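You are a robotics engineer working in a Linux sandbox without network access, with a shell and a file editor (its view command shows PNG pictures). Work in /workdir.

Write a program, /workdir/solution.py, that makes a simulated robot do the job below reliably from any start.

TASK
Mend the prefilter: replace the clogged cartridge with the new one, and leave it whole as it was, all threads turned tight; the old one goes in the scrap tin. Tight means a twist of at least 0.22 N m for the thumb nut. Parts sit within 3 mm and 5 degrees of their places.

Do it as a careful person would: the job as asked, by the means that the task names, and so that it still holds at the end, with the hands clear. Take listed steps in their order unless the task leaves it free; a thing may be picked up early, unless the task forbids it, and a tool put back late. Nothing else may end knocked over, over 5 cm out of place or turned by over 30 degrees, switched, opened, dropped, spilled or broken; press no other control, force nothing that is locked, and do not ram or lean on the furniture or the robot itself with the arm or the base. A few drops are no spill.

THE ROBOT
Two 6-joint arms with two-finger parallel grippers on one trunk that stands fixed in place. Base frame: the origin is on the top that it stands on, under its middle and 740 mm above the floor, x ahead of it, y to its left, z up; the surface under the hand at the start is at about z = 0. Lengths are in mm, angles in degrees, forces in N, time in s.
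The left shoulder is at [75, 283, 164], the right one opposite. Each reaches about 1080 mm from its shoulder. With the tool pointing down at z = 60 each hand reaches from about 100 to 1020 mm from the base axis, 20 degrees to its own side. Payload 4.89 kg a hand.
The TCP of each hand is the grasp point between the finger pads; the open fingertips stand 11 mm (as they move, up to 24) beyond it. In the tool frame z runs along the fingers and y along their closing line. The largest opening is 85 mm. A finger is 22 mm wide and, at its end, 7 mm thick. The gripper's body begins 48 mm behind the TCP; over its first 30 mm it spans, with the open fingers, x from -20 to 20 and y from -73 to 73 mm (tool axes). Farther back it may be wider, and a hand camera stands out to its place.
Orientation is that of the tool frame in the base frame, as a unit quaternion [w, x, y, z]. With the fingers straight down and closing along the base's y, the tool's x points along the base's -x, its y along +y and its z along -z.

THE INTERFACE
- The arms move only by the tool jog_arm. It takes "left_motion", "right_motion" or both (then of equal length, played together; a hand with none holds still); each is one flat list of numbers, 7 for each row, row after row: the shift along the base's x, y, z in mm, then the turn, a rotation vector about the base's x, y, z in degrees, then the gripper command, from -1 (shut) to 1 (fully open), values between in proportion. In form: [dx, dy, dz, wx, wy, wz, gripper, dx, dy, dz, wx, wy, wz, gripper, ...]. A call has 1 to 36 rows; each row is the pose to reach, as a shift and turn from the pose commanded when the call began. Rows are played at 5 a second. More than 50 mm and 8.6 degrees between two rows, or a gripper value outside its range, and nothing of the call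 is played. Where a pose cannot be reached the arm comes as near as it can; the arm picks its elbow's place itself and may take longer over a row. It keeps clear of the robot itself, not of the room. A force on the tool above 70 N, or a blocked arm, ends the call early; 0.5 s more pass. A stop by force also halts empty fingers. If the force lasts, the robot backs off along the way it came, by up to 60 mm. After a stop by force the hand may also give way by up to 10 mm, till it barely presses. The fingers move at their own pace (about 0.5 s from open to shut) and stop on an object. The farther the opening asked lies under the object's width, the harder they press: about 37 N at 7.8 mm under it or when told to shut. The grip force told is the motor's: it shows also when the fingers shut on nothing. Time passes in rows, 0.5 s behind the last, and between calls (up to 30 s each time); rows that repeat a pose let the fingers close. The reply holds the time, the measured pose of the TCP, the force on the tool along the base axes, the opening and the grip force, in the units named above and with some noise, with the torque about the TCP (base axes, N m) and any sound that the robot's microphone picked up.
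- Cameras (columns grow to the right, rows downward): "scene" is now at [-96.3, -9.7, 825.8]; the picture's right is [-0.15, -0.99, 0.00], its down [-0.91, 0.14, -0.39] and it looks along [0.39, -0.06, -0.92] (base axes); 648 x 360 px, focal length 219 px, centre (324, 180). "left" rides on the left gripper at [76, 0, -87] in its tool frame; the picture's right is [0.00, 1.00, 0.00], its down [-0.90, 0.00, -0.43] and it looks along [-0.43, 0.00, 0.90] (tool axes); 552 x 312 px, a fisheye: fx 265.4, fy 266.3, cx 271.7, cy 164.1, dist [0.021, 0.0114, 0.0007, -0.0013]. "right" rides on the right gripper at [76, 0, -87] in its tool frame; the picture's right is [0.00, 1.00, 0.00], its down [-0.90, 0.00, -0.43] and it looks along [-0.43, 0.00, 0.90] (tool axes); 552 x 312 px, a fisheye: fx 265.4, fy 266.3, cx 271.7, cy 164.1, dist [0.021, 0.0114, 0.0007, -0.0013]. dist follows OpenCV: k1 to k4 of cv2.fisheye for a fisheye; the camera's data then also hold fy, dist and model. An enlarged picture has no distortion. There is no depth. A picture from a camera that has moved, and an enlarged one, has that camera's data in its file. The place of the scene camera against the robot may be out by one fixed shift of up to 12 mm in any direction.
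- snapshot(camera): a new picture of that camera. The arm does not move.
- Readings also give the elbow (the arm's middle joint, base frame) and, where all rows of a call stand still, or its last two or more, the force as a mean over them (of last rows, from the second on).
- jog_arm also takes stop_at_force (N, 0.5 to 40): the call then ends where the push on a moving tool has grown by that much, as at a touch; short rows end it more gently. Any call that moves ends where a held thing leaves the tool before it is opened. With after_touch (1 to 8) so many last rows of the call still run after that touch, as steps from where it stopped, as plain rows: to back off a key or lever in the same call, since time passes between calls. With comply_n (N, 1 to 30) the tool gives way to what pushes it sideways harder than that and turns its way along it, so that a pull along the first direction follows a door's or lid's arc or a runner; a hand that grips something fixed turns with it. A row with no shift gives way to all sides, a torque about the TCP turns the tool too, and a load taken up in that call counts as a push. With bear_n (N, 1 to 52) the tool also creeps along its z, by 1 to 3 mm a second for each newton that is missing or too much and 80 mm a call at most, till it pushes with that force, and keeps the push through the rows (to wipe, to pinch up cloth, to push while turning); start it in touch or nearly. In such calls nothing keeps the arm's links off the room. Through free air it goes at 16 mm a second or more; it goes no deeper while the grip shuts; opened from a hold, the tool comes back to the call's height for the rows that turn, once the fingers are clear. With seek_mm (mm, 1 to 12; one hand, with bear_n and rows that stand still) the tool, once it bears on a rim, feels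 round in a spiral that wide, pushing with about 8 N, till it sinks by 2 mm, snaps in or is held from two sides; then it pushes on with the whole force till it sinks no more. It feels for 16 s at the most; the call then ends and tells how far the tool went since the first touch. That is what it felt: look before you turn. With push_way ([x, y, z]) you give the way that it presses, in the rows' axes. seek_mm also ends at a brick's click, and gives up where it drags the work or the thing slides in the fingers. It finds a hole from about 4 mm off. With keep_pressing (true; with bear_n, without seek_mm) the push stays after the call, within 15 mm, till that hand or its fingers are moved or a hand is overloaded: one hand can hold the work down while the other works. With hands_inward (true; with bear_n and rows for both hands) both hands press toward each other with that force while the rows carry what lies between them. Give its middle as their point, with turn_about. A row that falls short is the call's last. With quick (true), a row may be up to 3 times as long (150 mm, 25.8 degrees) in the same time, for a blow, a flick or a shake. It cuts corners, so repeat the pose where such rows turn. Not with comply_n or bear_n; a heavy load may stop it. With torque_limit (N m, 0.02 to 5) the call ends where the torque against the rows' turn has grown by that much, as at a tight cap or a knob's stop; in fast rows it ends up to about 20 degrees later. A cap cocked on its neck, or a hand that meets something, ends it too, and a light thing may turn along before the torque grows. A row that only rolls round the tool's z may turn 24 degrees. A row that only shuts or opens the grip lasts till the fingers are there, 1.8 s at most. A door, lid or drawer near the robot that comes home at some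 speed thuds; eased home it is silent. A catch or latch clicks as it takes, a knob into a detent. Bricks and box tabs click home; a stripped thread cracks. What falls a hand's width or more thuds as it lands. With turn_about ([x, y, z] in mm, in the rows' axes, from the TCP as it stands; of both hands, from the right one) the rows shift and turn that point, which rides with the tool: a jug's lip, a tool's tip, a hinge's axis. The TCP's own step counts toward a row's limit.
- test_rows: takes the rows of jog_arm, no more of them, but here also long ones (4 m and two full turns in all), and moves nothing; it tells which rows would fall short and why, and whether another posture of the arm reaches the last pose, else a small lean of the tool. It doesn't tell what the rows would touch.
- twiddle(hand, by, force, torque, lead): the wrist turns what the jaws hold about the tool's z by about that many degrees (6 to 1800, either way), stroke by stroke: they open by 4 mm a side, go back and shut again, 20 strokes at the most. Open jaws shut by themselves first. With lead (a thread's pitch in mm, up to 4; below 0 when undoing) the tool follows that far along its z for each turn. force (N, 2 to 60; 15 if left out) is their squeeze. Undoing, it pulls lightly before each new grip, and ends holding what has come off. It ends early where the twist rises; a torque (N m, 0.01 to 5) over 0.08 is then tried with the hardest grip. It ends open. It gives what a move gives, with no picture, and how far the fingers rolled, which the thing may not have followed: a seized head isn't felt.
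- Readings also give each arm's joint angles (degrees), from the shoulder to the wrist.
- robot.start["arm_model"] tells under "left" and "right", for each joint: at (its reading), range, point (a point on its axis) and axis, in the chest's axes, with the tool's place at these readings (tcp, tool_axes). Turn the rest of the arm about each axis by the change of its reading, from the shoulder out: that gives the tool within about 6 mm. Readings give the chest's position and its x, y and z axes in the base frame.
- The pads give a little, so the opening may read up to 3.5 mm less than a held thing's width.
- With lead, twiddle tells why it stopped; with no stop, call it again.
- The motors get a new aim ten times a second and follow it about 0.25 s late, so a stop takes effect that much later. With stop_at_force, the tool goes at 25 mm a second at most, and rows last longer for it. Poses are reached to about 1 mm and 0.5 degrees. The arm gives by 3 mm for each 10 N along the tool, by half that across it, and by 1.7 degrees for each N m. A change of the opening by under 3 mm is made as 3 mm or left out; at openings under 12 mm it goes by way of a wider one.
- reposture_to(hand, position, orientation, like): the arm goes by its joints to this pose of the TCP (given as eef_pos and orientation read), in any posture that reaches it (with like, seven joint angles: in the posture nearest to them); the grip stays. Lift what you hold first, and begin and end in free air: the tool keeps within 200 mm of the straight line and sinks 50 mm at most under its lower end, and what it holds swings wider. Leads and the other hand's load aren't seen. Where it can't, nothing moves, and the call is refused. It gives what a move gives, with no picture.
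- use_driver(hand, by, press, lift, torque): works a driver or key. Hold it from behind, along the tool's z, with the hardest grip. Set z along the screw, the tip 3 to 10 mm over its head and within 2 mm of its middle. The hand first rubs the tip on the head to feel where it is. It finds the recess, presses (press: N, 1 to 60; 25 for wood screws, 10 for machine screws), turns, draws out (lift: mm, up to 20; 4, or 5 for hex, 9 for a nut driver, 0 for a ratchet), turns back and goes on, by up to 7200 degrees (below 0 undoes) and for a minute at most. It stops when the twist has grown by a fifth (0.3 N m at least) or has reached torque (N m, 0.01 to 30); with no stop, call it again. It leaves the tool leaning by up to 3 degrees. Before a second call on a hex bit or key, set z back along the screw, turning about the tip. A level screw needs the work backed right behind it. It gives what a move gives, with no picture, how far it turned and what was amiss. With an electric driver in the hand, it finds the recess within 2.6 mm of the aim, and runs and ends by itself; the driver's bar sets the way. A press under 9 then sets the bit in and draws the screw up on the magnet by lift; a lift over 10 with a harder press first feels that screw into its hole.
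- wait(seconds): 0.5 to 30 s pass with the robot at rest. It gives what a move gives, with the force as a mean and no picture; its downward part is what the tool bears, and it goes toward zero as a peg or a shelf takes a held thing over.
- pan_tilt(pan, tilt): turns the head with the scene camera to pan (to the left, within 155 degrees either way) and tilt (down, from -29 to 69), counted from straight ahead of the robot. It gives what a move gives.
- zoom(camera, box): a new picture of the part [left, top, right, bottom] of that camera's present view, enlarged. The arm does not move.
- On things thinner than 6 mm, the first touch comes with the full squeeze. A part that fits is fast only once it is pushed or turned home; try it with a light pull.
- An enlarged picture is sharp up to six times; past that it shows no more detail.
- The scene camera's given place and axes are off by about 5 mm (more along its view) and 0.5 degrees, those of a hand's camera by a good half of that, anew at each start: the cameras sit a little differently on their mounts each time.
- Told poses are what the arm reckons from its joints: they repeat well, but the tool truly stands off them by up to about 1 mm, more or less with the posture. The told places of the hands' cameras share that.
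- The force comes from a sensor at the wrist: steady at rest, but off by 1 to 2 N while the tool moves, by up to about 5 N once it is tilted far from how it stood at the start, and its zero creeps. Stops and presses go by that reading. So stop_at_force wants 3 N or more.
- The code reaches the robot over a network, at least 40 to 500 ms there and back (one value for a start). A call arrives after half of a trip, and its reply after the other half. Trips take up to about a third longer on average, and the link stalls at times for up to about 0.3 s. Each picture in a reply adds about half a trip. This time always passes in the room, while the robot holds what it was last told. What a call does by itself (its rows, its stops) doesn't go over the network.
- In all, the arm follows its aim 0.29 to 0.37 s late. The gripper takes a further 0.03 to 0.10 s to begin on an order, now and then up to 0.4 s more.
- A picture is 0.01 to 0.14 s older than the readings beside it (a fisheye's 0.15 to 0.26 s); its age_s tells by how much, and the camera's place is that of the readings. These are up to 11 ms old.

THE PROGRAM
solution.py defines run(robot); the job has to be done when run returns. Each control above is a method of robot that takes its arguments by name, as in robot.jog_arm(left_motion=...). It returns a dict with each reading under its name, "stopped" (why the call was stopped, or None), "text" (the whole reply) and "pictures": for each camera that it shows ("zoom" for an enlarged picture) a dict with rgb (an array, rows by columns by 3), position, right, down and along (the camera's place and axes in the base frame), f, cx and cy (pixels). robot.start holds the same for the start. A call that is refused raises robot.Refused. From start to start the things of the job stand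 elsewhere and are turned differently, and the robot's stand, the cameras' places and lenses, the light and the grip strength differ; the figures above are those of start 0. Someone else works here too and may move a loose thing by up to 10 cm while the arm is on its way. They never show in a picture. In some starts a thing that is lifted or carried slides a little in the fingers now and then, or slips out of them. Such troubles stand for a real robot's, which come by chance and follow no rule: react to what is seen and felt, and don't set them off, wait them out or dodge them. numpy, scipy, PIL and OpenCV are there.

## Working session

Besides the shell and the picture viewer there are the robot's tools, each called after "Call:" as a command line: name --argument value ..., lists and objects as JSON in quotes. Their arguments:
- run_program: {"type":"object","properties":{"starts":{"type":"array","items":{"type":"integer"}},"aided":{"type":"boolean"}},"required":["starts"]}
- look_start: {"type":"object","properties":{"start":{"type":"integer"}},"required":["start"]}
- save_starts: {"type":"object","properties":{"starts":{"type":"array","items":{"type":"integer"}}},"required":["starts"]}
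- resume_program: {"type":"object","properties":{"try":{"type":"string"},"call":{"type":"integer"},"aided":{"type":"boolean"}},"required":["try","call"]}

Start 0 reads:
t: 0.0
left_eef_pos: [454.7, 328.5, 433.2]
left_orientation: [0.0, 0.0, 1.0, 0.0]
left_force: [0.1, 0.0, 0.0]
left_ft_torque: [0.01, 0.02, 0.0]
left_grip_width: 85.1
left_grasp_force: 0.1
left_joint angles: [-6.3, -13.3, 0.0, 88.9, 75.6, 90.0, -6.3]
left_elbow: [-36.1, 402.1, 578.2]
right_eef_pos: [463.9, -100.1, 416.2]
right_orientation: [0.0, 0.0, 1.0, 0.0]
right_force: [0.0, -0.1, 0.0]
right_ft_torque: [0.01, 0.0, 0.0]
right_grip_width: 85.1
right_grasp_force: 0.0
right_joint angles: [23.3, 1.6, 0.0, 78.3, 79.8, 90.0, 23.3]
right_elbow: [68.1, -409.1, 589.1]
chest position: [-0.0, 0.0, 164.0]
chest axes: [[1.0, -0.0002, 0.0], [0.0002, 1.0, 0.0], [0.0, 0.0, 1.0]]
head pan, tilt: [-8.6, 66.9]
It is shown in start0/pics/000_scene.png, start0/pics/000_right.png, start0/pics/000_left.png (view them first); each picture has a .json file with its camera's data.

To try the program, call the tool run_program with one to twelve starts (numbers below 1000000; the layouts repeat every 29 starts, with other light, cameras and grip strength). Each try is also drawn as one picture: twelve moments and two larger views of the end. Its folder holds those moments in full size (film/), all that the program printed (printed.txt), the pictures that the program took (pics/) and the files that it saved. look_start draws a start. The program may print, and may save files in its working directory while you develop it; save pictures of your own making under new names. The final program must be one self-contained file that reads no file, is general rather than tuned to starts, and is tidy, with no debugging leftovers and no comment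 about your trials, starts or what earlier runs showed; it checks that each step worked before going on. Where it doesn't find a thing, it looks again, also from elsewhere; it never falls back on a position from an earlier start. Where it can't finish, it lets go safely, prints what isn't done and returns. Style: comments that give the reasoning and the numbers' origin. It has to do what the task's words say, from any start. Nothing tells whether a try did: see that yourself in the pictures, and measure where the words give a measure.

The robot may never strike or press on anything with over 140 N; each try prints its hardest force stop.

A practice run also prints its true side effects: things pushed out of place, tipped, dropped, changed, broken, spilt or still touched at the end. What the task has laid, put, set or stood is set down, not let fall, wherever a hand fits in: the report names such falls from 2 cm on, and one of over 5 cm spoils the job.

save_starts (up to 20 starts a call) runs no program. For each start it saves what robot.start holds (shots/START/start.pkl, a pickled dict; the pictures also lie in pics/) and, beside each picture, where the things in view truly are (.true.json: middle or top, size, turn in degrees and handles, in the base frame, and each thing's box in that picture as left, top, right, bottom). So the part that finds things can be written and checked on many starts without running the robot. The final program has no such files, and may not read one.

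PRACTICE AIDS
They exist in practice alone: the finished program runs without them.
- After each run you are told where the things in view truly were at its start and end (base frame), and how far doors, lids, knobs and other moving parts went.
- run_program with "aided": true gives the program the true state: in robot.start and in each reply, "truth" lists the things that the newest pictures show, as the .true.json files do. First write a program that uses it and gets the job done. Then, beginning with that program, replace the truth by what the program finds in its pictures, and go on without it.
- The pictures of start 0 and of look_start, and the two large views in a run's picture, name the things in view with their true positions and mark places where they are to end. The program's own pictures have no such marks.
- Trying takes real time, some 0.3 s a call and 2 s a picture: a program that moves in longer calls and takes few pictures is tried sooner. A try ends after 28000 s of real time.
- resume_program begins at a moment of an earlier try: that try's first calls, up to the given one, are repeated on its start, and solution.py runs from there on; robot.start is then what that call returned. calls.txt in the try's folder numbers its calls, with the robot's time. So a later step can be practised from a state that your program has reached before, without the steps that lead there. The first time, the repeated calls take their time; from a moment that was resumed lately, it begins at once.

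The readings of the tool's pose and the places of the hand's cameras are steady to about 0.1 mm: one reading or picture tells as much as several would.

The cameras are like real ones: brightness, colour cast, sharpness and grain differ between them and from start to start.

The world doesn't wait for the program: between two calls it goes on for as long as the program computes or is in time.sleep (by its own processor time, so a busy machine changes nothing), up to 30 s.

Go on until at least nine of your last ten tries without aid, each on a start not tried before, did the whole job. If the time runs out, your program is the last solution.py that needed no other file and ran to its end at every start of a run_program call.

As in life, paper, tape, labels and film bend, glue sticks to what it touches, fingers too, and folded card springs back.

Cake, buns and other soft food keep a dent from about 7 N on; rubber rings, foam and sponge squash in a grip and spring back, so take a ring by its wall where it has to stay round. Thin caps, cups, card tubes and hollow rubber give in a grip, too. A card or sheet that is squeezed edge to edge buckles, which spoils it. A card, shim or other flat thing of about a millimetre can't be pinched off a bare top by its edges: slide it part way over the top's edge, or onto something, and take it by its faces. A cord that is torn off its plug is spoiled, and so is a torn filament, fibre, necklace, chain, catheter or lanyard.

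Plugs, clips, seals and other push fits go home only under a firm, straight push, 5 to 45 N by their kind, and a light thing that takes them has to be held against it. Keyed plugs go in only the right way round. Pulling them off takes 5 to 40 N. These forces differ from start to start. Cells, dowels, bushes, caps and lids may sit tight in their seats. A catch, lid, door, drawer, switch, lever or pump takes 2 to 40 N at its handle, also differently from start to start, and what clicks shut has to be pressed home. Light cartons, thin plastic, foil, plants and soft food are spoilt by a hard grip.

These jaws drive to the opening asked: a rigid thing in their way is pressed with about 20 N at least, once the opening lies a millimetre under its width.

```bash
cd /workdir; ls -laR . | head -50; cat start0/pics/*.json
```

```text
.:
total 16
drwxr-xr-x  4 agent agent 4096 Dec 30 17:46 .
drwxr-xr-x 22 root  root  4096 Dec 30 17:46 ..
drwxr-xr-x  2 agent agent 4096 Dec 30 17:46 pics
drwxr-xr-x  3 agent agent 4096 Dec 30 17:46 start0

./pics:
total 8
drwxr-xr-x 2 agent agent 4096 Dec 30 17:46 .
drwxr-xr-x 4 agent agent 4096 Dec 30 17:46 ..

./start0:
total 12
drwxr-xr-x 3 agent agent 4096 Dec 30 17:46 .
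drwxr-xr-x 4 agent agent 4096 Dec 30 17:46 ..
drwxr-xr-x 2 agent agent 4096 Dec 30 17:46 pics

./start0/pics:
total 872
drwxr-xr-x 2 agent agent   4096 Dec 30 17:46 .
drwxr-xr-x 3 agent agent   4096 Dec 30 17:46 ..
-rw-r--r-- 1 agent agent    264 Jan  1  1970 000_left.json
-rw-r--r-- 1 agent agent 254287 Jan  1  1970 000_left.png
-rw-r--r-- 1 agent agent    267 Jan  1  1970 000_right.json
-rw-r--r-- 1 agent agent 245562 Jan  1  1970 000_right.png
-rw-r--r-- 1 agent agent    193 Jan  1  1970 000_scene.json
-rw-r--r-- 1 agent agent 366910 Jan  1  1970 000_scene.png
{"position": [378.7, 330.0, 520.9], "right": [0.0004, 1.0, 0.0004], "down": [0.9019, -0.0006, 0.432], "along": [0.432, 0.0002, -0.9019], "f": 265.4, "cx": 271.7, "cy": 164.1, "fy": 266.3, "dist": [0.021, 0.0114, 0.0007, -0.0013], "model": "fisheye", "age_s": 0.19}{"position": [388.3, -100.2, 501.5], "right": [0.0007, 1.0, 0.0008], "down": [0.9024, -0.001, 0.4309], "along": [0.4309, 0.0004, -0.9024], "f": 265.4, "cx": 271.7, "cy": 164.1, "fy": 266.3, "dist": [0.021, 0.0114, 0.0007, -0.0013], "model": "fisheye", "age_s": 0.219}{"position": [-96.3, -9.7, 825.8], "right": [-0.1502, -0.9886, 0.0], "down": [-0.9093, 0.1382, -0.3925], "along": [0.388, -0.059, -0.9198], "f": 219.3, "cx": 324.0, "cy": 180.0, "age_s": 0.024}
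```

View /workdir/start0/pics/000_scene.png

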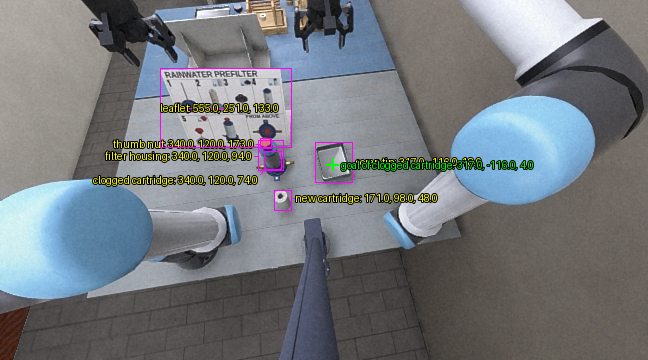

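View /workdir/start0/pics/000_right.png

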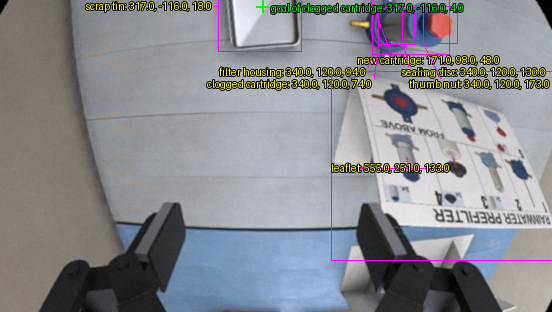

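View /workdir/start0/pics/000_left.png

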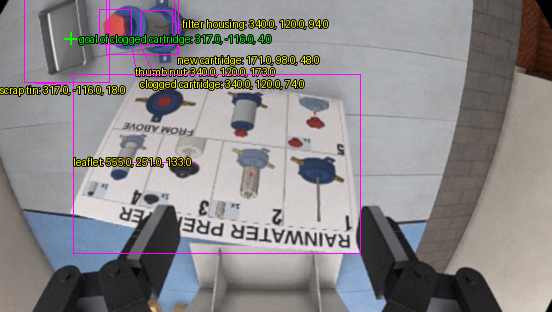

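Call:
save_starts --starts '[0,1,2,3,4,5,6,7,8,9,10,11,12,13,14,15,16,17,18,19]'

```text
shots/0: start.pkl, pics/000_scene.true.json, pics/000_right.true.json, pics/000_left.true.json
shots/1: start.pkl, pics/000_scene.true.json, pics/000_right.true.json, pics/000_left.true.json
shots/2: start.pkl, pics/000_scene.true.json, pics/000_right.true.json, pics/000_left.true.json
shots/3: start.pkl, pics/000_scene.true.json, pics/000_right.true.json, pics/000_left.true.json
shots/4: start.pkl, pics/000_scene.true.json, pics/000_right.true.json, pics/000_left.true.json
shots/5: start.pkl, pics/000_scene.true.json, pics/000_right.true.json, pics/000_left.true.json
shots/6: start.pkl, pics/000_scene.true.json, pics/000_right.true.json, pics/000_left.true.json
shots/7: start.pkl, pics/000_scene.true.json, pics/000_right.true.json, pics/000_left.true.json
shots/8: start.pkl, pics/000_scene.true.json, pics/000_right.true.json, pics/000_left.true.json
shots/9: start.pkl, pics/000_scene.true.json, pics/000_right.true.json, pics/000_left.true.json
shots/10: start.pkl, pics/000_scene.true.json, pics/000_right.true.json, pics/000_left.true.json
shots/11: start.pkl, pics/000_scene.true.json, pics/000_right.true.json, pics/000_left.true.json
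shots/12: start.pkl, pics/000_scene.true.json, pics/000_right.true.json, pics/000_left.true.json
shots/13: start.pkl, pics/000_scene.true.json, pics/000_right.true.json, pics/000_left.true.json
shots/14: start.pkl, pics/000_scene.true.json, pics/000_right.true.json, pics/000_left.true.json
shots/15: start.pkl, pics/000_scene.true.json, pics/000_right.true.json, pics/000_left.true.json
shots/16: start.pkl, pics/000_scene.true.json, pics/000_right.true.json, pics/000_left.true.json
shots/17: start.pkl, pics/000_scene.true.json, pics/000_right.true.json, pics/000_left.true.json
shots/18: start.pkl, pics/000_scene.true.json, pics/000_right.true.json, pics/000_left.true.json
shots/19: start.pkl, pics/000_scene.true.json, pics/000_right.true.json, pics/000_left.true.json
```

```bash
cd /workdir; ls -R shots | head -30; cat shots/0/pics/*scene.true.json; nproc; free -g; python3 -c "import cv2,scipy,numpy;print(cv2.__version__,scipy.__version__,numpy.__version__)"; python3 --version
```

```text
shots:
0
1
10
11
12
13
14
15
16
17
18
19
2
3
4
5
6
7
8
9

shots/0:
pics
start.pkl

shots/0/pics:
000_left.json
000_left.png
000_left.true.json
{"time_s": 0.0, "things": [{"name": "new cartridge", "centre": [171.0, 98.0, 48.0], "size": [48.0, 48.0, 95.0], "yaw": 122.0, "tilt": 0, "foot_top_z": [0.0, 95.0], "box": [274, 190, 291, 210]}, {"name": "sealing disc", "centre": [340.0, 120.0, 130.0], "size": [50.0, 50.0, 18.0], "yaw": -90.0, "tilt": 0, "foot_top_z": [121.0, 139.0]}, {"name": "filter housing", "centre": [340.0, 120.0, 94.0], "size": [66.0, 66.0, 136.0], "yaw": -90.0, "tilt": 0, "foot_top_z": [26.0, 162.0], "box": [258, 140, 283, 170]}, {"name": "thumb nut", "centre": [340.0, 120.0, 173.0], "size": [38.0, 38.0, 22.0], "yaw": -90.0, "tilt": 0, "foot_top_z": [162.0, 184.0], "box": [260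, 138, 271, 148]}, {"name": "clogged cartridge", "centre": [340.0, 120.0, 74.0], "size": [48.0, 48.0, 95.0], "yaw": -90.0, "tilt": 0, "foot_top_z": [26.0, 121.0], "box": [264, 151, 281, 169]}, {"name": "scrap", "top": [317.0, -116.0, 4.0], "size": [144.0, 114.0], "yaw": 4.0}, {"name": "leaflet", "centre": [555.0, 251.0, 133.0], "size": [420.0, 193.0, 265.0], "yaw": -98.0, "tilt": 0, "foot_top_z": [0.0, 265.0], "box": [160, 68, 291, 147]}, {"name": "scrap tin", "centre": [317.0, -116.0, 18.0], "size": [150.0, 120.0, 35.0], "yaw": 4.0, "tilt": 0, "foot_top_z": [0.0, 35.0], "box": [315, 142, 352, 182]}]}2
               total        used        free      shared  buff/cache   available
Mem:               3           0           3           0           0           3
Swap:              0           0           0
4.12.0 1.16.1 2.3.5
Python 3.13.15
```

Call:
save_starts --starts '[20,21,22,23,24,25,26,27,28,29,30,31,32,33,34,35,36,37,38,39]'

```text
shots/20: start.pkl, pics/000_scene.true.json, pics/000_right.true.json, pics/000_left.true.json
shots/21: start.pkl, pics/000_scene.true.json, pics/000_right.true.json, pics/000_left.true.json
shots/22: start.pkl, pics/000_scene.true.json, pics/000_right.true.json, pics/000_left.true.json
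shots/23: start.pkl, pics/000_scene.true.json, pics/000_right.true.json, pics/000_left.true.json
shots/24: start.pkl, pics/000_scene.true.json, pics/000_right.true.json, pics/000_left.true.json
shots/25: start.pkl, pics/000_scene.true.json, pics/000_right.true.json, pics/000_left.true.json
shots/26: start.pkl, pics/000_scene.true.json, pics/000_right.true.json, pics/000_left.true.json
shots/27: start.pkl, pics/000_scene.true.json, pics/000_right.true.json, pics/000_left.true.json
shots/28: start.pkl, pics/000_scene.true.json, pics/000_right.true.json, pics/000_left.true.json
shots/29: start.pkl, pics/000_scene.true.json, pics/000_right.true.json, pics/000_left.true.json
shots/30: start.pkl, pics/000_scene.true.json, pics/000_right.true.json, pics/000_left.true.json
shots/31: start.pkl, pics/000_scene.true.json, pics/000_right.true.json, pics/000_left.true.json
shots/32: start.pkl, pics/000_scene.true.json, pics/000_right.true.json, pics/000_left.true.json
shots/33: start.pkl, pics/000_scene.true.json, pics/000_right.true.json, pics/000_left.true.json
shots/34: start.pkl, pics/000_scene.true.json, pics/000_right.true.json, pics/000_left.true.json
shots/35: start.pkl, pics/000_scene.true.json, pics/000_right.true.json, pics/000_left.true.json
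shots/36: start.pkl, pics/000_scene.true.json, pics/000_right.true.json, pics/000_left.true.json
shots/37: start.pkl, pics/000_scene.true.json, pics/000_right.true.json, pics/000_left.true.json
shots/38: start.pkl, pics/000_scene.true.json, pics/000_right.true.json, pics/000_left.true.json
shots/39: start.pkl, pics/000_scene.true.json, pics/000_right.true.json, pics/000_left.true.json
```

```bash
cd /workdir; cat > showtruth.py <<'E'
import json,pickle,glob,sys
for s in range(40):
    T={}
    for c in ('scene','left','right'):
        for t in json.load(open(f'shots/{s}/pics/000_{c}.true.json'))['things']:
            T[t['name']]=t
    st=pickle.load(open(f'shots/{s}/start.pkl','rb'))
    print(s, 'L',st['left_eef_pos'],'R',st['right_eef_pos'])
    print('   ',' | '.join(f"{k}:{v.get('centre',v.get('top'))} {v['size']} {v['yaw']}" for k,v in sorted(T.items()) if k in('new cartridge','filter housing','scrap tin','leaflet')), [k for k in T if k not in ('new cartridge','filter housing','scrap tin','leaflet','scrap','thumb nut','sealing disc','clogged cartridge')])
E
python3 showtruth.py; python3 -c "
import pickle
st=pickle.load(open('shots/0/start.pkl','rb'))
for k,v in st.items():
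    if k!='pictures': print(k,':',v)
print({k:{a:(b if a!='rgb' else b.shape) for a,b in v.items()} for k,v in st['pictures'].items()})
"
```

```text
0 L [454.7, 328.5, 433.2] R [463.9, -100.1, 416.2]
    filter housing:[340.0, 120.0, 94.0] [66.0, 66.0, 136.0] -90.0 | leaflet:[555.0, 251.0, 133.0] [420.0, 193.0, 265.0] -98.0 | new cartridge:[171.0, 98.0, 48.0] [48.0, 48.0, 95.0] 122.0 | scrap tin:[317.0, -116.0, 18.0] [150.0, 120.0, 35.0] 4.0 []
1 L [453.1, 331.3, 425.5] R [463.8, -99.9, 376.9]
    filter housing:[290.0, 120.0, 94.0] [66.0, 66.0, 136.0] -90.0 | leaflet:[551.0, 280.0, 133.0] [420.0, 193.0, 265.0] -97.0 | new cartridge:[359.0, 13.0, 48.0] [48.0, 48.0, 95.0] 123.0 | scrap tin:[415.0, -146.0, 18.0] [150.0, 120.0, 35.0] -60.0 []
2 L [517.8, 215.3, 361.1] R [508.3, -238.3, 396.7]
    filter housing:[340.0, 70.0, 94.0] [66.0, 66.0, 136.0] -90.0 | leaflet:[647.0, 119.0, 133.0] [420.0, 193.0, 265.0] -101.0 | new cartridge:[196.0, -38.0, 48.0] [48.0, 48.0, 95.0] 65.0 []
3 L [471.1, 304.7, 464.2] R [446.8, -158.1, 446.7]
    filter housing:[340.0, 120.0, 94.0] [66.0, 66.0, 136.0] -90.0 | leaflet:[656.0, 159.0, 133.0] [420.0, 193.0, 265.0] -96.0 | new cartridge:[428.0, 30.0, 48.0] [48.0, 48.0, 95.0] 137.0 | scrap tin:[395.0, -123.0, 18.0] [150.0, 120.0, 35.0] -146.0 []
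4 L [428.5, 204.4, 454.5] R [529.6, -182.1, 370.8]
    filter housing:[340.0, 70.0, 94.0] [66.0, 66.0, 136.0] -90.0 | leaflet:[633.0, 110.0, 133.0] [420.0, 193.0, 265.0] -95.0 | new cartridge:[220.0, 87.0, 48.0] [48.0, 48.0, 95.0] 36.0 | scrap tin:[394.0, -172.0, 18.0] [150.0, 120.0, 35.0] -154.0 []
5 L [583.0, 294.1, 362.1] R [462.5, -106.2, 423.3]
    filter housing:[340.0, 120.0, 94.0] [66.0, 66.0, 136.0] -90.0 | leaflet:[528.0, 264.0, 133.0] [420.0, 193.0, 265.0] -89.0 | new cartridge:[240.0, 55.0, 48.0] [48.0, 48.0, 95.0] -1.0 | scrap tin:[365.0, -161.0, 18.0] [150.0, 120.0, 35.0] -124.0 []
6 L [446.8, 160.3, 442.3] R [368.8, -121.5, 464.9]
    filter housing:[290.0, 70.0, 94.0] [66.0, 66.0, 136.0] -90.0 | leaflet:[607.0, 55.0, 133.0] [420.0, 193.0, 265.0] -83.0 | new cartridge:[411.0, -17.0, 48.0] [48.0, 48.0, 95.0] 58.0 []
7 L [498.9, 256.2, 437.4] R [514.1, -225.2, 398.9]
    filter housing:[290.0, 120.0, 94.0] [66.0, 66.0, 136.0] -90.0 | leaflet:[562.0, 257.0, 133.0] [420.0, 193.0, 265.0] -85.0 | new cartridge:[300.0, -15.0, 48.0] [48.0, 48.0, 95.0] -84.0 []
8 L [374.4, 101.7, 448.8] R [508.5, -236.6, 420.8]
    filter housing:[290.0, 70.0, 94.0] [66.0, 66.0, 136.0] -90.0 | leaflet:[574.0, 171.0, 133.0] [420.0, 193.0, 265.0] -84.0 | new cartridge:[232.0, -83.0, 48.0] [48.0, 48.0, 95.0] -145.0 []
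9 L [470.6, 59.5, 393.9] R [500.3, -337.5, 363.0]
    filter housing:[340.0, 20.0, 94.0] [66.0, 66.0, 136.0] -90.0 | leaflet:[595.0, -87.0, 133.0] [420.0, 193.0, 265.0] -104.0 | new cartridge:[168.0, -100.0, 48.0] [48.0, 48.0, 95.0] 63.0 | scrap tin:[330.0, -291.0, 18.0] [150.0, 120.0, 35.0] -115.0 []
10 L [463.3, 317.1, 463.7] R [441.6, -175.0, 424.4]
    filter housing:[340.0, 120.0, 94.0] [66.0, 66.0, 136.0] -90.0 | leaflet:[544.0, 21.0, 133.0] [420.0, 193.0, 265.0] -96.0 | new cartridge:[146.0, 19.0, 48.0] [48.0, 48.0, 95.0] 20.0 | scrap tin:[307.0, -213.0, 18.0] [150.0, 120.0, 35.0] -112.0 []
11 L [445.3, 164.2, 420.4] R [491.5, -269.9, 400.2]
    filter housing:[240.0, 70.0, 94.0] [66.0, 66.0, 136.0] -90.0 | leaflet:[533.0, 148.0, 133.0] [420.0, 193.0, 265.0] -89.0 | new cartridge:[174.0, -100.0, 48.0] [48.0, 48.0, 95.0] 50.0 | scrap tin:[298.0, -221.0, 18.0] [150.0, 120.0, 35.0] -88.0 []
12 L [523.1, 203.6, 395.6] R [531.5, -271.2, 375.7]
    filter housing:[340.0, 20.0, 94.0] [66.0, 66.0, 136.0] -90.0 | leaflet:[567.0, 77.0, 133.0] [420.0, 193.0, 265.0] -78.0 | new cartridge:[369.0, -86.0, 48.0] [48.0, 48.0, 95.0] 123.0 []
13 L [468.5, 308.1, 372.9] R [367.3, -128.2, 467.4]
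    filter housing:[340.0, 120.0, 94.0] [66.0, 66.0, 136.0] -90.0 | leaflet:[578.0, 245.0, 133.0] [420.0, 193.0, 265.0] -105.0 | new cartridge:[221.0, -22.0, 48.0] [48.0, 48.0, 95.0] -177.0 []
14 L [471.5, 61.4, 404.7] R [523.8, -465.2, 416.1]
    filter housing:[340.0, 20.0, 94.0] [66.0, 66.0, 136.0] -90.0 | leaflet:[591.0, -23.0, 133.0] [420.0, 193.0, 265.0] -96.0 | new cartridge:[402.0, -134.0, 48.0] [48.0, 48.0, 95.0] -44.0 []
15 L [376.1, 98.1, 442.2] R [487.4, -278.3, 431.1]
    filter housing:[340.0, 20.0, 94.0] [66.0, 66.0, 136.0] -90.0 | leaflet:[636.0, -39.0, 133.0] [420.0, 193.0, 265.0] -79.0 | new cartridge:[399.0, -120.0, 48.0] [48.0, 48.0, 95.0] -16.0 | scrap tin:[368.0, -309.0, 18.0] [150.0, 120.0, 35.0] -56.0 []
16 L [578.8, 467.2, 370.3] R [456.6, -130.3, 393.5]
    filter housing:[340.0, 120.0, 94.0] [66.0, 66.0, 136.0] -90.0 | leaflet:[656.0, 61.0, 133.0] [420.0, 193.0, 265.0] -90.0 | new cartridge:[123.0, 30.0, 48.0] [48.0, 48.0, 95.0] -175.0 | scrap tin:[418.0, -70.0, 18.0] [150.0, 120.0, 35.0] 7.0 []
17 L [377.6, 91.3, 449.6] R [419.4, -223.3, 468.7]
    filter housing:[290.0, 70.0, 94.0] [66.0, 66.0, 136.0] -90.0 | leaflet:[511.0, -28.0, 133.0] [420.0, 193.0, 265.0] -88.0 | new cartridge:[149.0, -56.0, 48.0] [48.0, 48.0, 95.0] -118.0 []
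18 L [478.9, 292.6, 433.0] R [376.8, -92.1, 458.4]
    filter housing:[340.0, 120.0, 94.0] [66.0, 66.0, 136.0] -90.0 | leaflet:[617.0, 110.0, 133.0] [420.0, 193.0, 265.0] -102.0 | new cartridge:[299.0, 3.0, 48.0] [48.0, 48.0, 95.0] 95.0 []
19 L [519.6, 434.6, 379.4] R [472.5, -49.7, 452.3]
    filter housing:[340.0, 120.0, 94.0] [66.0, 66.0, 136.0] -90.0 | leaflet:[671.0, 64.0, 133.0] [420.0, 193.0, 265.0] -88.0 | new cartridge:[448.0, 181.0, 48.0] [48.0, 48.0, 95.0] -123.0 []
20 L [483.0, 286.6, 447.4] R [460.4, -114.7, 374.0]
    filter housing:[340.0, 120.0, 94.0] [66.0, 66.0, 136.0] -90.0 | leaflet:[682.0, 201.0, 133.0] [420.0, 193.0, 265.0] -89.0 | new cartridge:[258.0, 47.0, 48.0] [48.0, 48.0, 95.0] 116.0 | scrap tin:[428.0, -68.0, 18.0] [150.0, 120.0, 35.0] -62.0 []
21 L [450.8, 333.5, 451.9] R [462.2, -109.1, 371.8]
    filter housing:[290.0, 120.0, 94.0] [66.0, 66.0, 136.0] -90.0 | leaflet:[594.0, 266.0, 133.0] [420.0, 193.0, 265.0] -84.0 | new cartridge:[161.0, 101.0, 48.0] [48.0, 48.0, 95.0] -24.0 | scrap tin:[346.0, -226.0, 18.0] [150.0, 120.0, 35.0] -60.0 []
22 L [508.9, 235.3, 383.3] R [504.9, -244.5, 390.9]
    filter housing:[290.0, 120.0, 94.0] [66.0, 66.0, 136.0] -90.0 | leaflet:[521.0, 272.0, 133.0] [420.0, 193.0, 265.0] -82.0 | new cartridge:[265.0, -74.0, 48.0] [48.0, 48.0, 95.0] 55.0 | scrap tin:[368.0, -228.0, 18.0] [150.0, 120.0, 35.0] -93.0 []
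23 L [521.2, 208.0, 391.1] R [364.8, -132.7, 466.7]
    filter housing:[340.0, 120.0, 94.0] [66.0, 66.0, 136.0] -90.0 | leaflet:[569.0, 20.0, 133.0] [420.0, 193.0, 265.0] -81.0 | new cartridge:[232.0, -25.0, 48.0] [48.0, 48.0, 95.0] 103.0 []
24 L [363.7, 136.1, 462.4] R [521.5, -207.4, 404.1]
    filter housing:[340.0, 70.0, 94.0] [66.0, 66.0, 136.0] -90.0 | leaflet:[607.0, 84.0, 133.0] [420.0, 193.0, 265.0] -104.0 | new cartridge:[259.0, -35.0, 48.0] [48.0, 48.0, 95.0] -133.0 | scrap tin:[352.0, -173.0, 18.0] [150.0, 120.0, 35.0] -91.0 []
25 L [372.5, 109.2, 453.1] R [546.9, -435.1, 384.0]
    filter housing:[340.0, 20.0, 94.0] [66.0, 66.0, 136.0] -90.0 | new cartridge:[333.0, -173.0, 48.0] [48.0, 48.0, 95.0] -127.0 []
26 L [495.8, 264.2, 424.9] R [451.1, -145.8, 446.3]
    filter housing:[340.0, 120.0, 94.0] [66.0, 66.0, 136.0] -90.0 | leaflet:[602.0, 244.0, 133.0] [420.0, 193.0, 265.0] -89.0 | new cartridge:[394.0, -1.0, 48.0] [48.0, 48.0, 95.0] 123.0 []
27 L [460.9, 113.4, 411.2] R [474.9, -297.6, 455.8]
    filter housing:[290.0, 20.0, 94.0] [66.0, 66.0, 136.0] -90.0 | leaflet:[541.0, 163.0, 133.0] [420.0, 193.0, 265.0] -74.0 | new cartridge:[260.0, -96.0, 48.0] [48.0, 48.0, 95.0] -1.0 []
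28 L [470.3, 305.9, 455.5] R [524.3, -198.4, 369.8]
    filter housing:[290.0, 120.0, 94.0] [66.0, 66.0, 136.0] -90.0 | leaflet:[498.0, 235.0, 133.0] [420.0, 193.0, 265.0] -72.0 | new cartridge:[244.0, -18.0, 48.0] [48.0, 48.0, 95.0] 43.0 []
29 L [616.6, 474.1, 362.0] R [463.2, -103.1, 401.5]
    filter housing:[340.0, 120.0, 94.0] [66.0, 66.0, 136.0] -90.0 | leaflet:[555.0, 251.0, 133.0] [420.0, 193.0, 265.0] -98.0 | new cartridge:[171.0, 98.0, 48.0] [48.0, 48.0, 95.0] 122.0 | scrap tin:[317.0, -116.0, 18.0] [150.0, 120.0, 35.0] 4.0 []
30 L [477.2, 294.2, 462.9] R [534.7, -172.0, 377.0]
    filter housing:[290.0, 120.0, 94.0] [66.0, 66.0, 136.0] -90.0 | leaflet:[551.0, 280.0, 133.0] [420.0, 193.0, 265.0] -97.0 | new cartridge:[359.0, 13.0, 48.0] [48.0, 48.0, 95.0] 123.0 | scrap tin:[415.0, -146.0, 18.0] [150.0, 120.0, 35.0] -60.0 []
31 L [449.0, 154.4, 435.7] R [504.7, -244.3, 440.0]
    filter housing:[340.0, 70.0, 94.0] [66.0, 66.0, 136.0] -90.0 | leaflet:[647.0, 119.0, 133.0] [420.0, 193.0, 265.0] -101.0 | new cartridge:[196.0, -38.0, 48.0] [48.0, 48.0, 95.0] 65.0 []
32 L [486.7, 278.8, 429.2] R [468.4, -76.0, 457.8]
    filter housing:[340.0, 120.0, 94.0] [66.0, 66.0, 136.0] -90.0 | leaflet:[656.0, 159.0, 133.0] [420.0, 193.0, 265.0] -96.0 | new cartridge:[428.0, 30.0, 48.0] [48.0, 48.0, 95.0] 137.0 []
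33 L [419.0, 223.4, 457.4] R [447.0, -160.7, 413.2]
    filter housing:[340.0, 70.0, 94.0] [66.0, 66.0, 136.0] -90.0 | leaflet:[633.0, 110.0, 133.0] [420.0, 193.0, 265.0] -95.0 | new cartridge:[220.0, 87.0, 48.0] [48.0, 48.0, 95.0] 36.0 | scrap tin:[394.0, -172.0, 18.0] [150.0, 120.0, 35.0] -154.0 []
34 L [499.0, 257.0, 403.7] R [469.0, -72.8, 435.5]
    filter housing:[340.0, 120.0, 94.0] [66.0, 66.0, 136.0] -90.0 | leaflet:[528.0, 264.0, 133.0] [420.0, 193.0, 265.0] -89.0 | new cartridge:[240.0, 55.0, 48.0] [48.0, 48.0, 95.0] -1.0 | scrap tin:[365.0, -161.0, 18.0] [150.0, 120.0, 35.0] -124.0 []
35 L [497.6, 259.4, 422.6] R [451.6, -145.7, 440.5]
    filter housing:[290.0, 70.0, 94.0] [66.0, 66.0, 136.0] -90.0 | leaflet:[607.0, 55.0, 133.0] [420.0, 193.0, 265.0] -83.0 | new cartridge:[411.0, -17.0, 48.0] [48.0, 48.0, 95.0] 58.0 []
36 L [500.6, 254.1, 383.7] R [371.9, -113.8, 467.8]
    filter housing:[290.0, 120.0, 94.0] [66.0, 66.0, 136.0] -90.0 | leaflet:[562.0, 257.0, 133.0] [420.0, 193.0, 265.0] -85.0 | new cartridge:[300.0, -15.0, 48.0] [48.0, 48.0, 95.0] -84.0 []
37 L [459.2, 120.3, 403.4] R [436.6, -185.6, 435.8]
    filter housing:[290.0, 70.0, 94.0] [66.0, 66.0, 136.0] -90.0 | leaflet:[574.0, 171.0, 133.0] [420.0, 193.0, 265.0] -84.0 | new cartridge:[232.0, -83.0, 48.0] [48.0, 48.0, 95.0] -145.0 []
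38 L [465.9, 90.9, 374.0] R [527.4, -398.4, 374.4]
    filter housing:[340.0, 20.0, 94.0] [66.0, 66.0, 136.0] -90.0 | leaflet:[595.0, -87.0, 133.0] [420.0, 193.0, 265.0] -104.0 | new cartridge:[168.0, -100.0, 48.0] [48.0, 48.0, 95.0] 63.0 | scrap tin:[330.0, -291.0, 18.0] [150.0, 120.0, 35.0] -115.0 []
39 L [506.7, 240.2, 416.2] R [461.9, -109.3, 376.6]
    filter housing:[340.0, 120.0, 94.0] [66.0, 66.0, 136.0] -90.0 | leaflet:[544.0, 21.0, 133.0] [420.0, 193.0, 265.0] -96.0 | new cartridge:[146.0, 19.0, 48.0] [48.0, 48.0, 95.0] 20.0 | scrap tin:[307.0, -213.0, 18.0] [150.0, 120.0, 35.0] -112.0 []
stopped : None
text : t: 0.0
left_eef_pos: [454.7, 328.5, 433.2]
left_orientation: [0.0, 0.0, 1.0, 0.0]
left_force: [0.1, 0.0, 0.0]
left_ft_torque: [0.01, 0.02, 0.0]
left_grip_width: 85.1
left_grasp_force: 0.1
left_joint angles: [-6.3, -13.3, 0.0, 88.9, 75.6, 90.0, -6.3]
left_elbow: [-36.1, 402.1, 578.2]
right_eef_pos: [463.9, -100.1, 416.2]
right_orientation: [0.0, 0.0, 1.0, 0.0]
right_force: [0.0, -0.1, 0.0]
right_ft_torque: [0.01, 0.0, 0.0]
right_grip_width: 85.1
right_grasp_force: 0.0
right_joint angles: [23.3, 1.6, 0.0, 78.3, 79.8, 90.0, 23.3]
right_elbow: [68.1, -409.1, 589.1]
chest position: [-0.0, 0.0, 164.0]
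chest axes: [[1.0, -0.0002, 0.0], [0.0002, 1.0, 0.0], [0.0, 0.0, 1.0]]
head pan, tilt: [-8.6, 66.9]
t : 0.0
left_eef_pos : [454.7, 328.5, 433.2]
left_orientation : [0.0, 0.0, 1.0, 0.0]
left_force : [0.1, 0.0, 0.0]
left_ft_torque : [0.01, 0.02, 0.0]
left_grip_width : 85.1
left_grasp_force : 0.1
left_joint angles : [-6.3, -13.3, 0.0, 88.9, 75.6, 90.0, -6.3]
left_elbow : [-36.1, 402.1, 578.2]
right_eef_pos : [463.9, -100.1, 416.2]
right_orientation : [0.0, 0.0, 1.0, 0.0]
right_force : [0.0, -0.1, 0.0]
right_ft_torque : [0.01, 0.0, 0.0]
right_grip_width : 85.1
right_grasp_force : 0.0
right_joint angles : [23.3, 1.6, 0.0, 78.3, 79.8, 90.0, 23.3]
right_elbow : [68.1, -409.1, 589.1]
chest position : [-0.0, 0.0, 164.0]
chest axes : [[1.0, -0.0002, 0.0], [0.0002, 1.0, 0.0], [0.0, 0.0, 1.0]]
head pan, tilt : [-8.6, 66.9]
arm_model : {'left': {'at': [-6.29, -13.27, 0.01, 88.87, 75.64, 89.99, -6.28], 'range': [[-170.0, 170.0], [-95.0, 112.0], [0.0, 0.0], [2.0, 164.0], [-66.0, 273.0], [-170.0, 170.0], [-175.0, 175.0]], 'point': [[60.0, 420.0, 0.0], [75.1, 282.8, 0.0], [75.1, 282.8, 0.0], [-36.2, 402.4, 413.7], [341.2, 443.9, 511.2], [355.1, 317.7, 511.2], [454.6, 328.7, 411.3]], 'axis': [[0.0, 0.0, -1.0], [-0.1095, 0.994, 0.0], [0.0, 0.0, 0.0], [-0.1095, 0.994, 0.0], [0.1095, -0.994, 0.0], [0.994, 0.1095, 0.0008], [-0.0008, 0.0001, 1.0]], 'slides': [False, False, False, False, False, False, False], 'tcp': [454.7, 328.6, 269.2], 'tool_axes': [[-1.0, -0.0001, -0.0008], [-0.0001, 1.0, -0.0001], [0.0008, -0.0001, -1.0]]}, 'right': {'at': [23.29, 1.58, 0.0, 78.26, 79.83, 89.98, 23.28], 'range': [[-170.0, 170.0], [-95.0, 112.0], [0.0, 0.0], [2.0, 164.0], [-66.0, 273.0], [-170.0, 170.0], [-175.0, 175.0]], 'point': [[60.0, -420.0, 0.0], [5.4, -293.2, 0.0], [5.4, -293.2, 0.0], [68.0, -408.9,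 424.9], [422.4, -256.4, 494.0], [372.2, -139.8, 494.0], [464.0, -100.2, 394.0]], 'axis': [[0.0, 0.0, 1.0], [-0.3953, 0.9185, 0.0], [0.0, 0.0, 0.0], [-0.3953, 0.9185, 0.0], [0.3953, -0.9185, 0.0], [-0.9185, -0.3953, 0.0001], [-0.0002, 0.0003, -1.0]], 'slides': [False, False, False, False, False, False, False], 'tcp': [464.0, -100.2, 252.0], 'tool_axes': [[-1.0, -0.0001, 0.0002], [-0.0001, 1.0, 0.0003], [-0.0002, 0.0003, -1.0]]}}
{'scene': {'position': array([-96.3,  -9.7, 825.8]), 'right': array([-0.1502, -0.9886,  0.    ]), 'down': array([-0.9093,  0.1382, -0.3925]), 'along': array([ 0.388 , -0.059 , -0.9198]), 'f': 219.3, 'cx': 324.0, 'cy': 180.0, 'age_s': 0.024, 'rgb': (360, 648, 3)}, 'right': {'position': array([ 388.3, -100.2,  501.5]), 'right': array([7.e-04, 1.e+00, 8.e-04]), 'down': array([ 0.9024, -0.001 ,  0.4309]), 'along': array([ 4.309e-01,  4.000e-04, -9.024e-01]), 'f': 265.4, 'cx': 271.7, 'cy': 164.1, 'fy': 266.3, 'dist': array([ 0.021 ,  0.0114,  0.0007, -0.0013]), 'model': 'fisheye', 'age_s': 0.219, 'rgb': (312, 552, 3)}, 'left': {'position': array([378.7, 330. , 520.9]), 'right': array([4.e-04, 1.e+00, 4.e-04]), 'down': array([ 9.019e-01, -6.000e-04,  4.320e-01]), 'along': array([ 4.320e-01,  2.000e-04, -9.019e-01]), 'f': 265.4, 'cx': 271.7, 'cy': 164.1, 'fy': 266.3, 'dist': array([ 0.021 ,  0.0114,  0.0007, -0.0013]), 'model': 'fisheye', 'age_s': 0.19, 'rgb': (312, 552, 3)}}
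```

```bash
cd /workdir; cat > solution.py <<'E'
import numpy as np
def run(robot):
    r=robot.zoom(camera="scene", box=[155,60,295,150])
    print(r['text']); print({k:v for k,v in r['pictures']['zoom'].items() if k!='rgb'}, r['pictures']['zoom']['rgb'].shape)
    robot.zoom(camera="scene", box=[160,70,230,112])
    robot.zoom(camera="scene", box=[220,70,295,112])
    robot.zoom(camera="scene", box=[160,108,230,150])
    robot.zoom(camera="scene", box=[220,108,295,150])
    robot.zoom(camera="scene", box=[230,130,330,215])
    robot.zoom(camera="left", box=[70,80,370,260])
    r=robot.zoom(camera="right", box=[340,0,470,70])
    print(r['text']); print({k:v for k,v in r['pictures']['zoom'].items() if k!='rgb'}, r['pictures']['zoom']['rgb'].shape)
    r=robot.jog_arm(left_motion=[0,0,0,0,0,0,1]*2)
    print(r['text'], r.keys(), r['pictures'].keys())
E
```

```text
(no output)
```

Call:
run_program --starts '[0]' --aided true

```text
start 0: the program ran to its end; ended at 4 s after 9 calls; force stops 0; side effects: none; picture: runs/003_start0/film.png
truly, at the start (base frame, mm): new cartridge middle [171.0, 98.0, 48.0], turned 122.0 degrees; sealing disc middle [340.0, 120.0, 130.0], turned -90.0 degrees; filter housing middle [340.0, 120.0, 94.0], turned -90.0 degrees; thumb nut middle [340.0, 120.0, 173.0], turned -90.0 degrees; clogged cartridge middle [340.0, 120.0, 74.0], turned -90.0 degrees; scrap top [317.0, -116.0, 4.0], turned 4.0 degrees; leaflet middle [555.0, 251.0, 133.0], turned -98.0 degrees; scrap tin middle [317.0, -116.0, 18.0], turned 4.0 degrees
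truly, at the end (base frame, mm): new cartridge middle [171.0, 98.0, 48.0], turned 122.0 degrees; sealing disc middle [340.0, 120.0, 130.0], turned -90.0 degrees; filter housing middle [340.0, 120.0, 94.0], turned -90.0 degrees; thumb nut middle [340.0, 120.0, 173.0], turned -90.0 degrees; clogged cartridge middle [340.0, 120.0, 74.0], turned -90.0 degrees; scrap top [317.0, -116.0, 4.0], turned 4.0 degrees; leaflet middle [555.0, 251.0, 133.0], turned -98.0 degrees; scrap tin middle [317.0, -116.0, 18.0], turned 4.0 degrees
4.00 times; it has an f, cx and cy of its own
{'position': array([-96.3,  -9.7, 825.8]), 'right': array([-0.15  , -0.9887,  0.    ]), 'down': array([-0.9093,  0.138 , -0.3925]), 'along': array([ 0.3881, -0.0589, -0.9198]), 'f': 877.0, 'cx': 720.0, 'cy': 480.0, 'age_s': 0.054} (360, 648, 3)
2.64 times; it has an f, cx and cy of its own
{'position': array([ 388.3, -100.1,  501.6]), 'right': array([5.e-04, 1.e+00, 7.e-04]), 'down': array([ 9.023e-01, -8.000e-04,  4.310e-01]), 'along': array([ 4.310e-01,  4.000e-04, -9.023e-01]), 'f': 699.6, 'cx': -191.7, 'cy': 713.8, 'age_s': 0.213} (552, 552, 3)
t: 3.8
left_eef_pos: [454.7, 328.7, 433.1]
left_orientation: [0.0, 0.0, 1.0, 0.0]
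left_force: [-0.1, -0.1, -0.1]
left_mean force: [-0.07, 0.03, -0.07]
left_ft_torque: [0.02, 0.0, 0.01]
left_grip_width: 85.1
left_grasp_force: 0.0
left_joint angles: [-6.3, -13.3, 0.0, 88.9, 75.7, 90.0, -6.3]
left_elbow: [-36.1, 402.1, 578.2]
right_eef_pos: [463.9, -100.1, 416.2]
right_orientation: [0.0, 0.0, 1.0, 0.0]
right_force: [0.1, 0.0, -0.1]
right_mean force: [0.01, 0.04, 0.01]
right_ft_torque: [-0.01, 0.01, 0.0]
right_grip_width: 85.1
right_grasp_force: 0.1
right_joint angles: [23.3, 1.6, 0.0, 78.3, 79.8, 90.0, 23.3]
right_elbow: [68.1, -409.1, 589.1]
left joints allow a turn about the tool's z of: [160.0, -180.0]
chest position: [-0.0, 0.0, 164.0]
chest axes: [[1.0, 0.0, 0.0], [0.0, 1.0, 0.0], [0.0, 0.0, 1.0]]
head pan, tilt: [-8.6, 66.9] dict_keys(['stopped', 'text', 't', 'left_eef_pos', 'left_orientation', 'left_force', 'left_mean force', 'left_ft_torque', 'left_grip_width', 'left_grasp_force', 'left_joint angles', 'left_elbow', 'right_eef_pos', 'right_orientation', 'right_force', 'right_mean force', 'right_ft_torque', 'right_grip_width', 'right_grasp_force', 'right_joint angles', 'right_elbow', "left joints allow a turn about the tool's z of", 'chest position', 'chest axes', 'head pan, tilt', 'truth', 'pictures']) dict_keys([])
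```

```bash
cd /workdir; ls -R runs/003_start0; cat runs/003_start0/calls.txt
```

```text
runs/003_start0:
calls.txt
film
film.png
pics
printed.txt
solution.py

runs/003_start0/film:
00_0s.png
01_0s.png
02_0s.png
03_0s.png
04_0s.png
05_0s.png
06_4s.png
07_4s.png
08_4s.png
09_4s.png
10_4s.png
11_4s.png

runs/003_start0/pics:
000_left.json
000_left.png
000_right.json
000_right.png
000_scene.json
000_scene.png
001_zoom.json
001_zoom.png
002_zoom.json
002_zoom.png
003_zoom.json
003_zoom.png
004_zoom.json
004_zoom.png
005_zoom.json
005_zoom.png
006_zoom.json
006_zoom.png
007_zoom.json
007_zoom.png
008_zoom.json
008_zoom.png
1 0.1 s zoom
2 0.5 s zoom
3 0.8 s zoom
4 1.1 s zoom
5 1.5 s zoom
6 1.8 s zoom
7 2.1 s zoom
8 2.5 s zoom
9 3.8 s jog_arm
```

View /workdir/runs/003_start0/film.png

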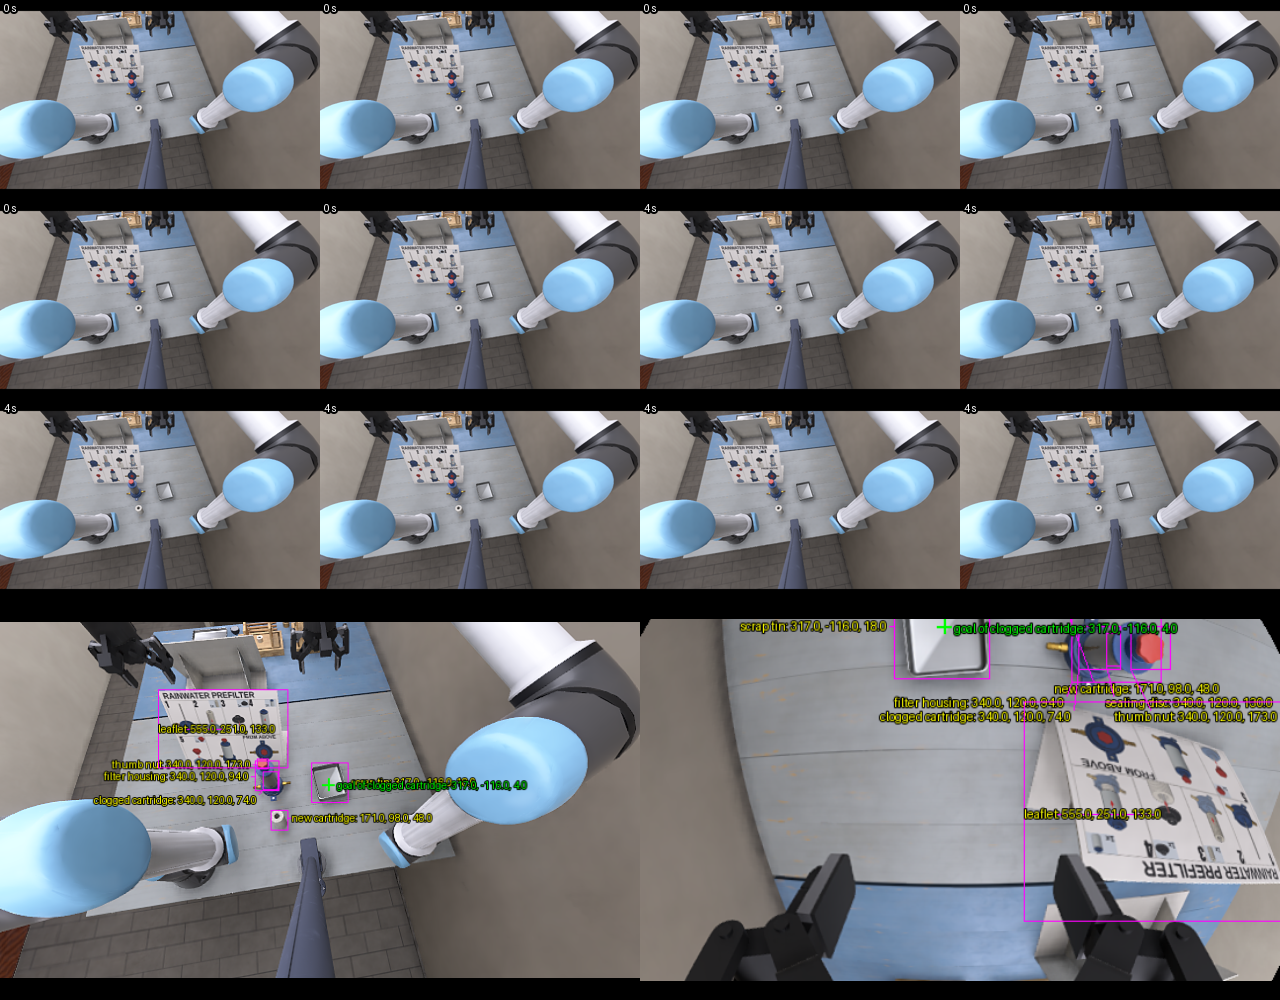

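```bash
cd /workdir; cat > mont.py <<'E'
import sys,cv2,numpy as np
def mont(files,out,cols=2,scale=1.0,label=True):
    ims=[cv2.imread(f) if isinstance(f,str) else f for f in files]
    ims=[cv2.resize(i,None,fx=scale,fy=scale,interpolation=cv2.INTER_CUBIC if scale>1 else cv2.INTER_AREA) for i in ims]
    h=max(i.shape[0] for i in ims); w=max(i.shape[1] for i in ims)
    rows=(len(ims)+cols-1)//cols
    M=np.zeros((rows*h,cols*w,3),np.uint8)
    for k,i in enumerate(ims):
        y,x=k//cols*h,k%cols*w
        M[y:y+i.shape[0],x:x+i.shape[1]]=i
        if label and isinstance(files[k],str): cv2.putText(M,'/'.join(files[k].split('/')[-3::2])[-34:],(x+3,y+12),0,0.4,(0,255,255),1)
    cv2.imwrite(out,M)
if __name__=='__main__':
    mont(sys.argv[4:],sys.argv[1],int(sys.argv[2]),float(sys.argv[3]))
E
python3 mont.py /tmp/m.png 2 1.2 runs/003_start0/pics/00[1-6]_zoom.png; python3 mont.py /tmp/m2.png 2 1.4 runs/003_start0/pics/00[78]_zoom.png
```

```text
(no output)
```

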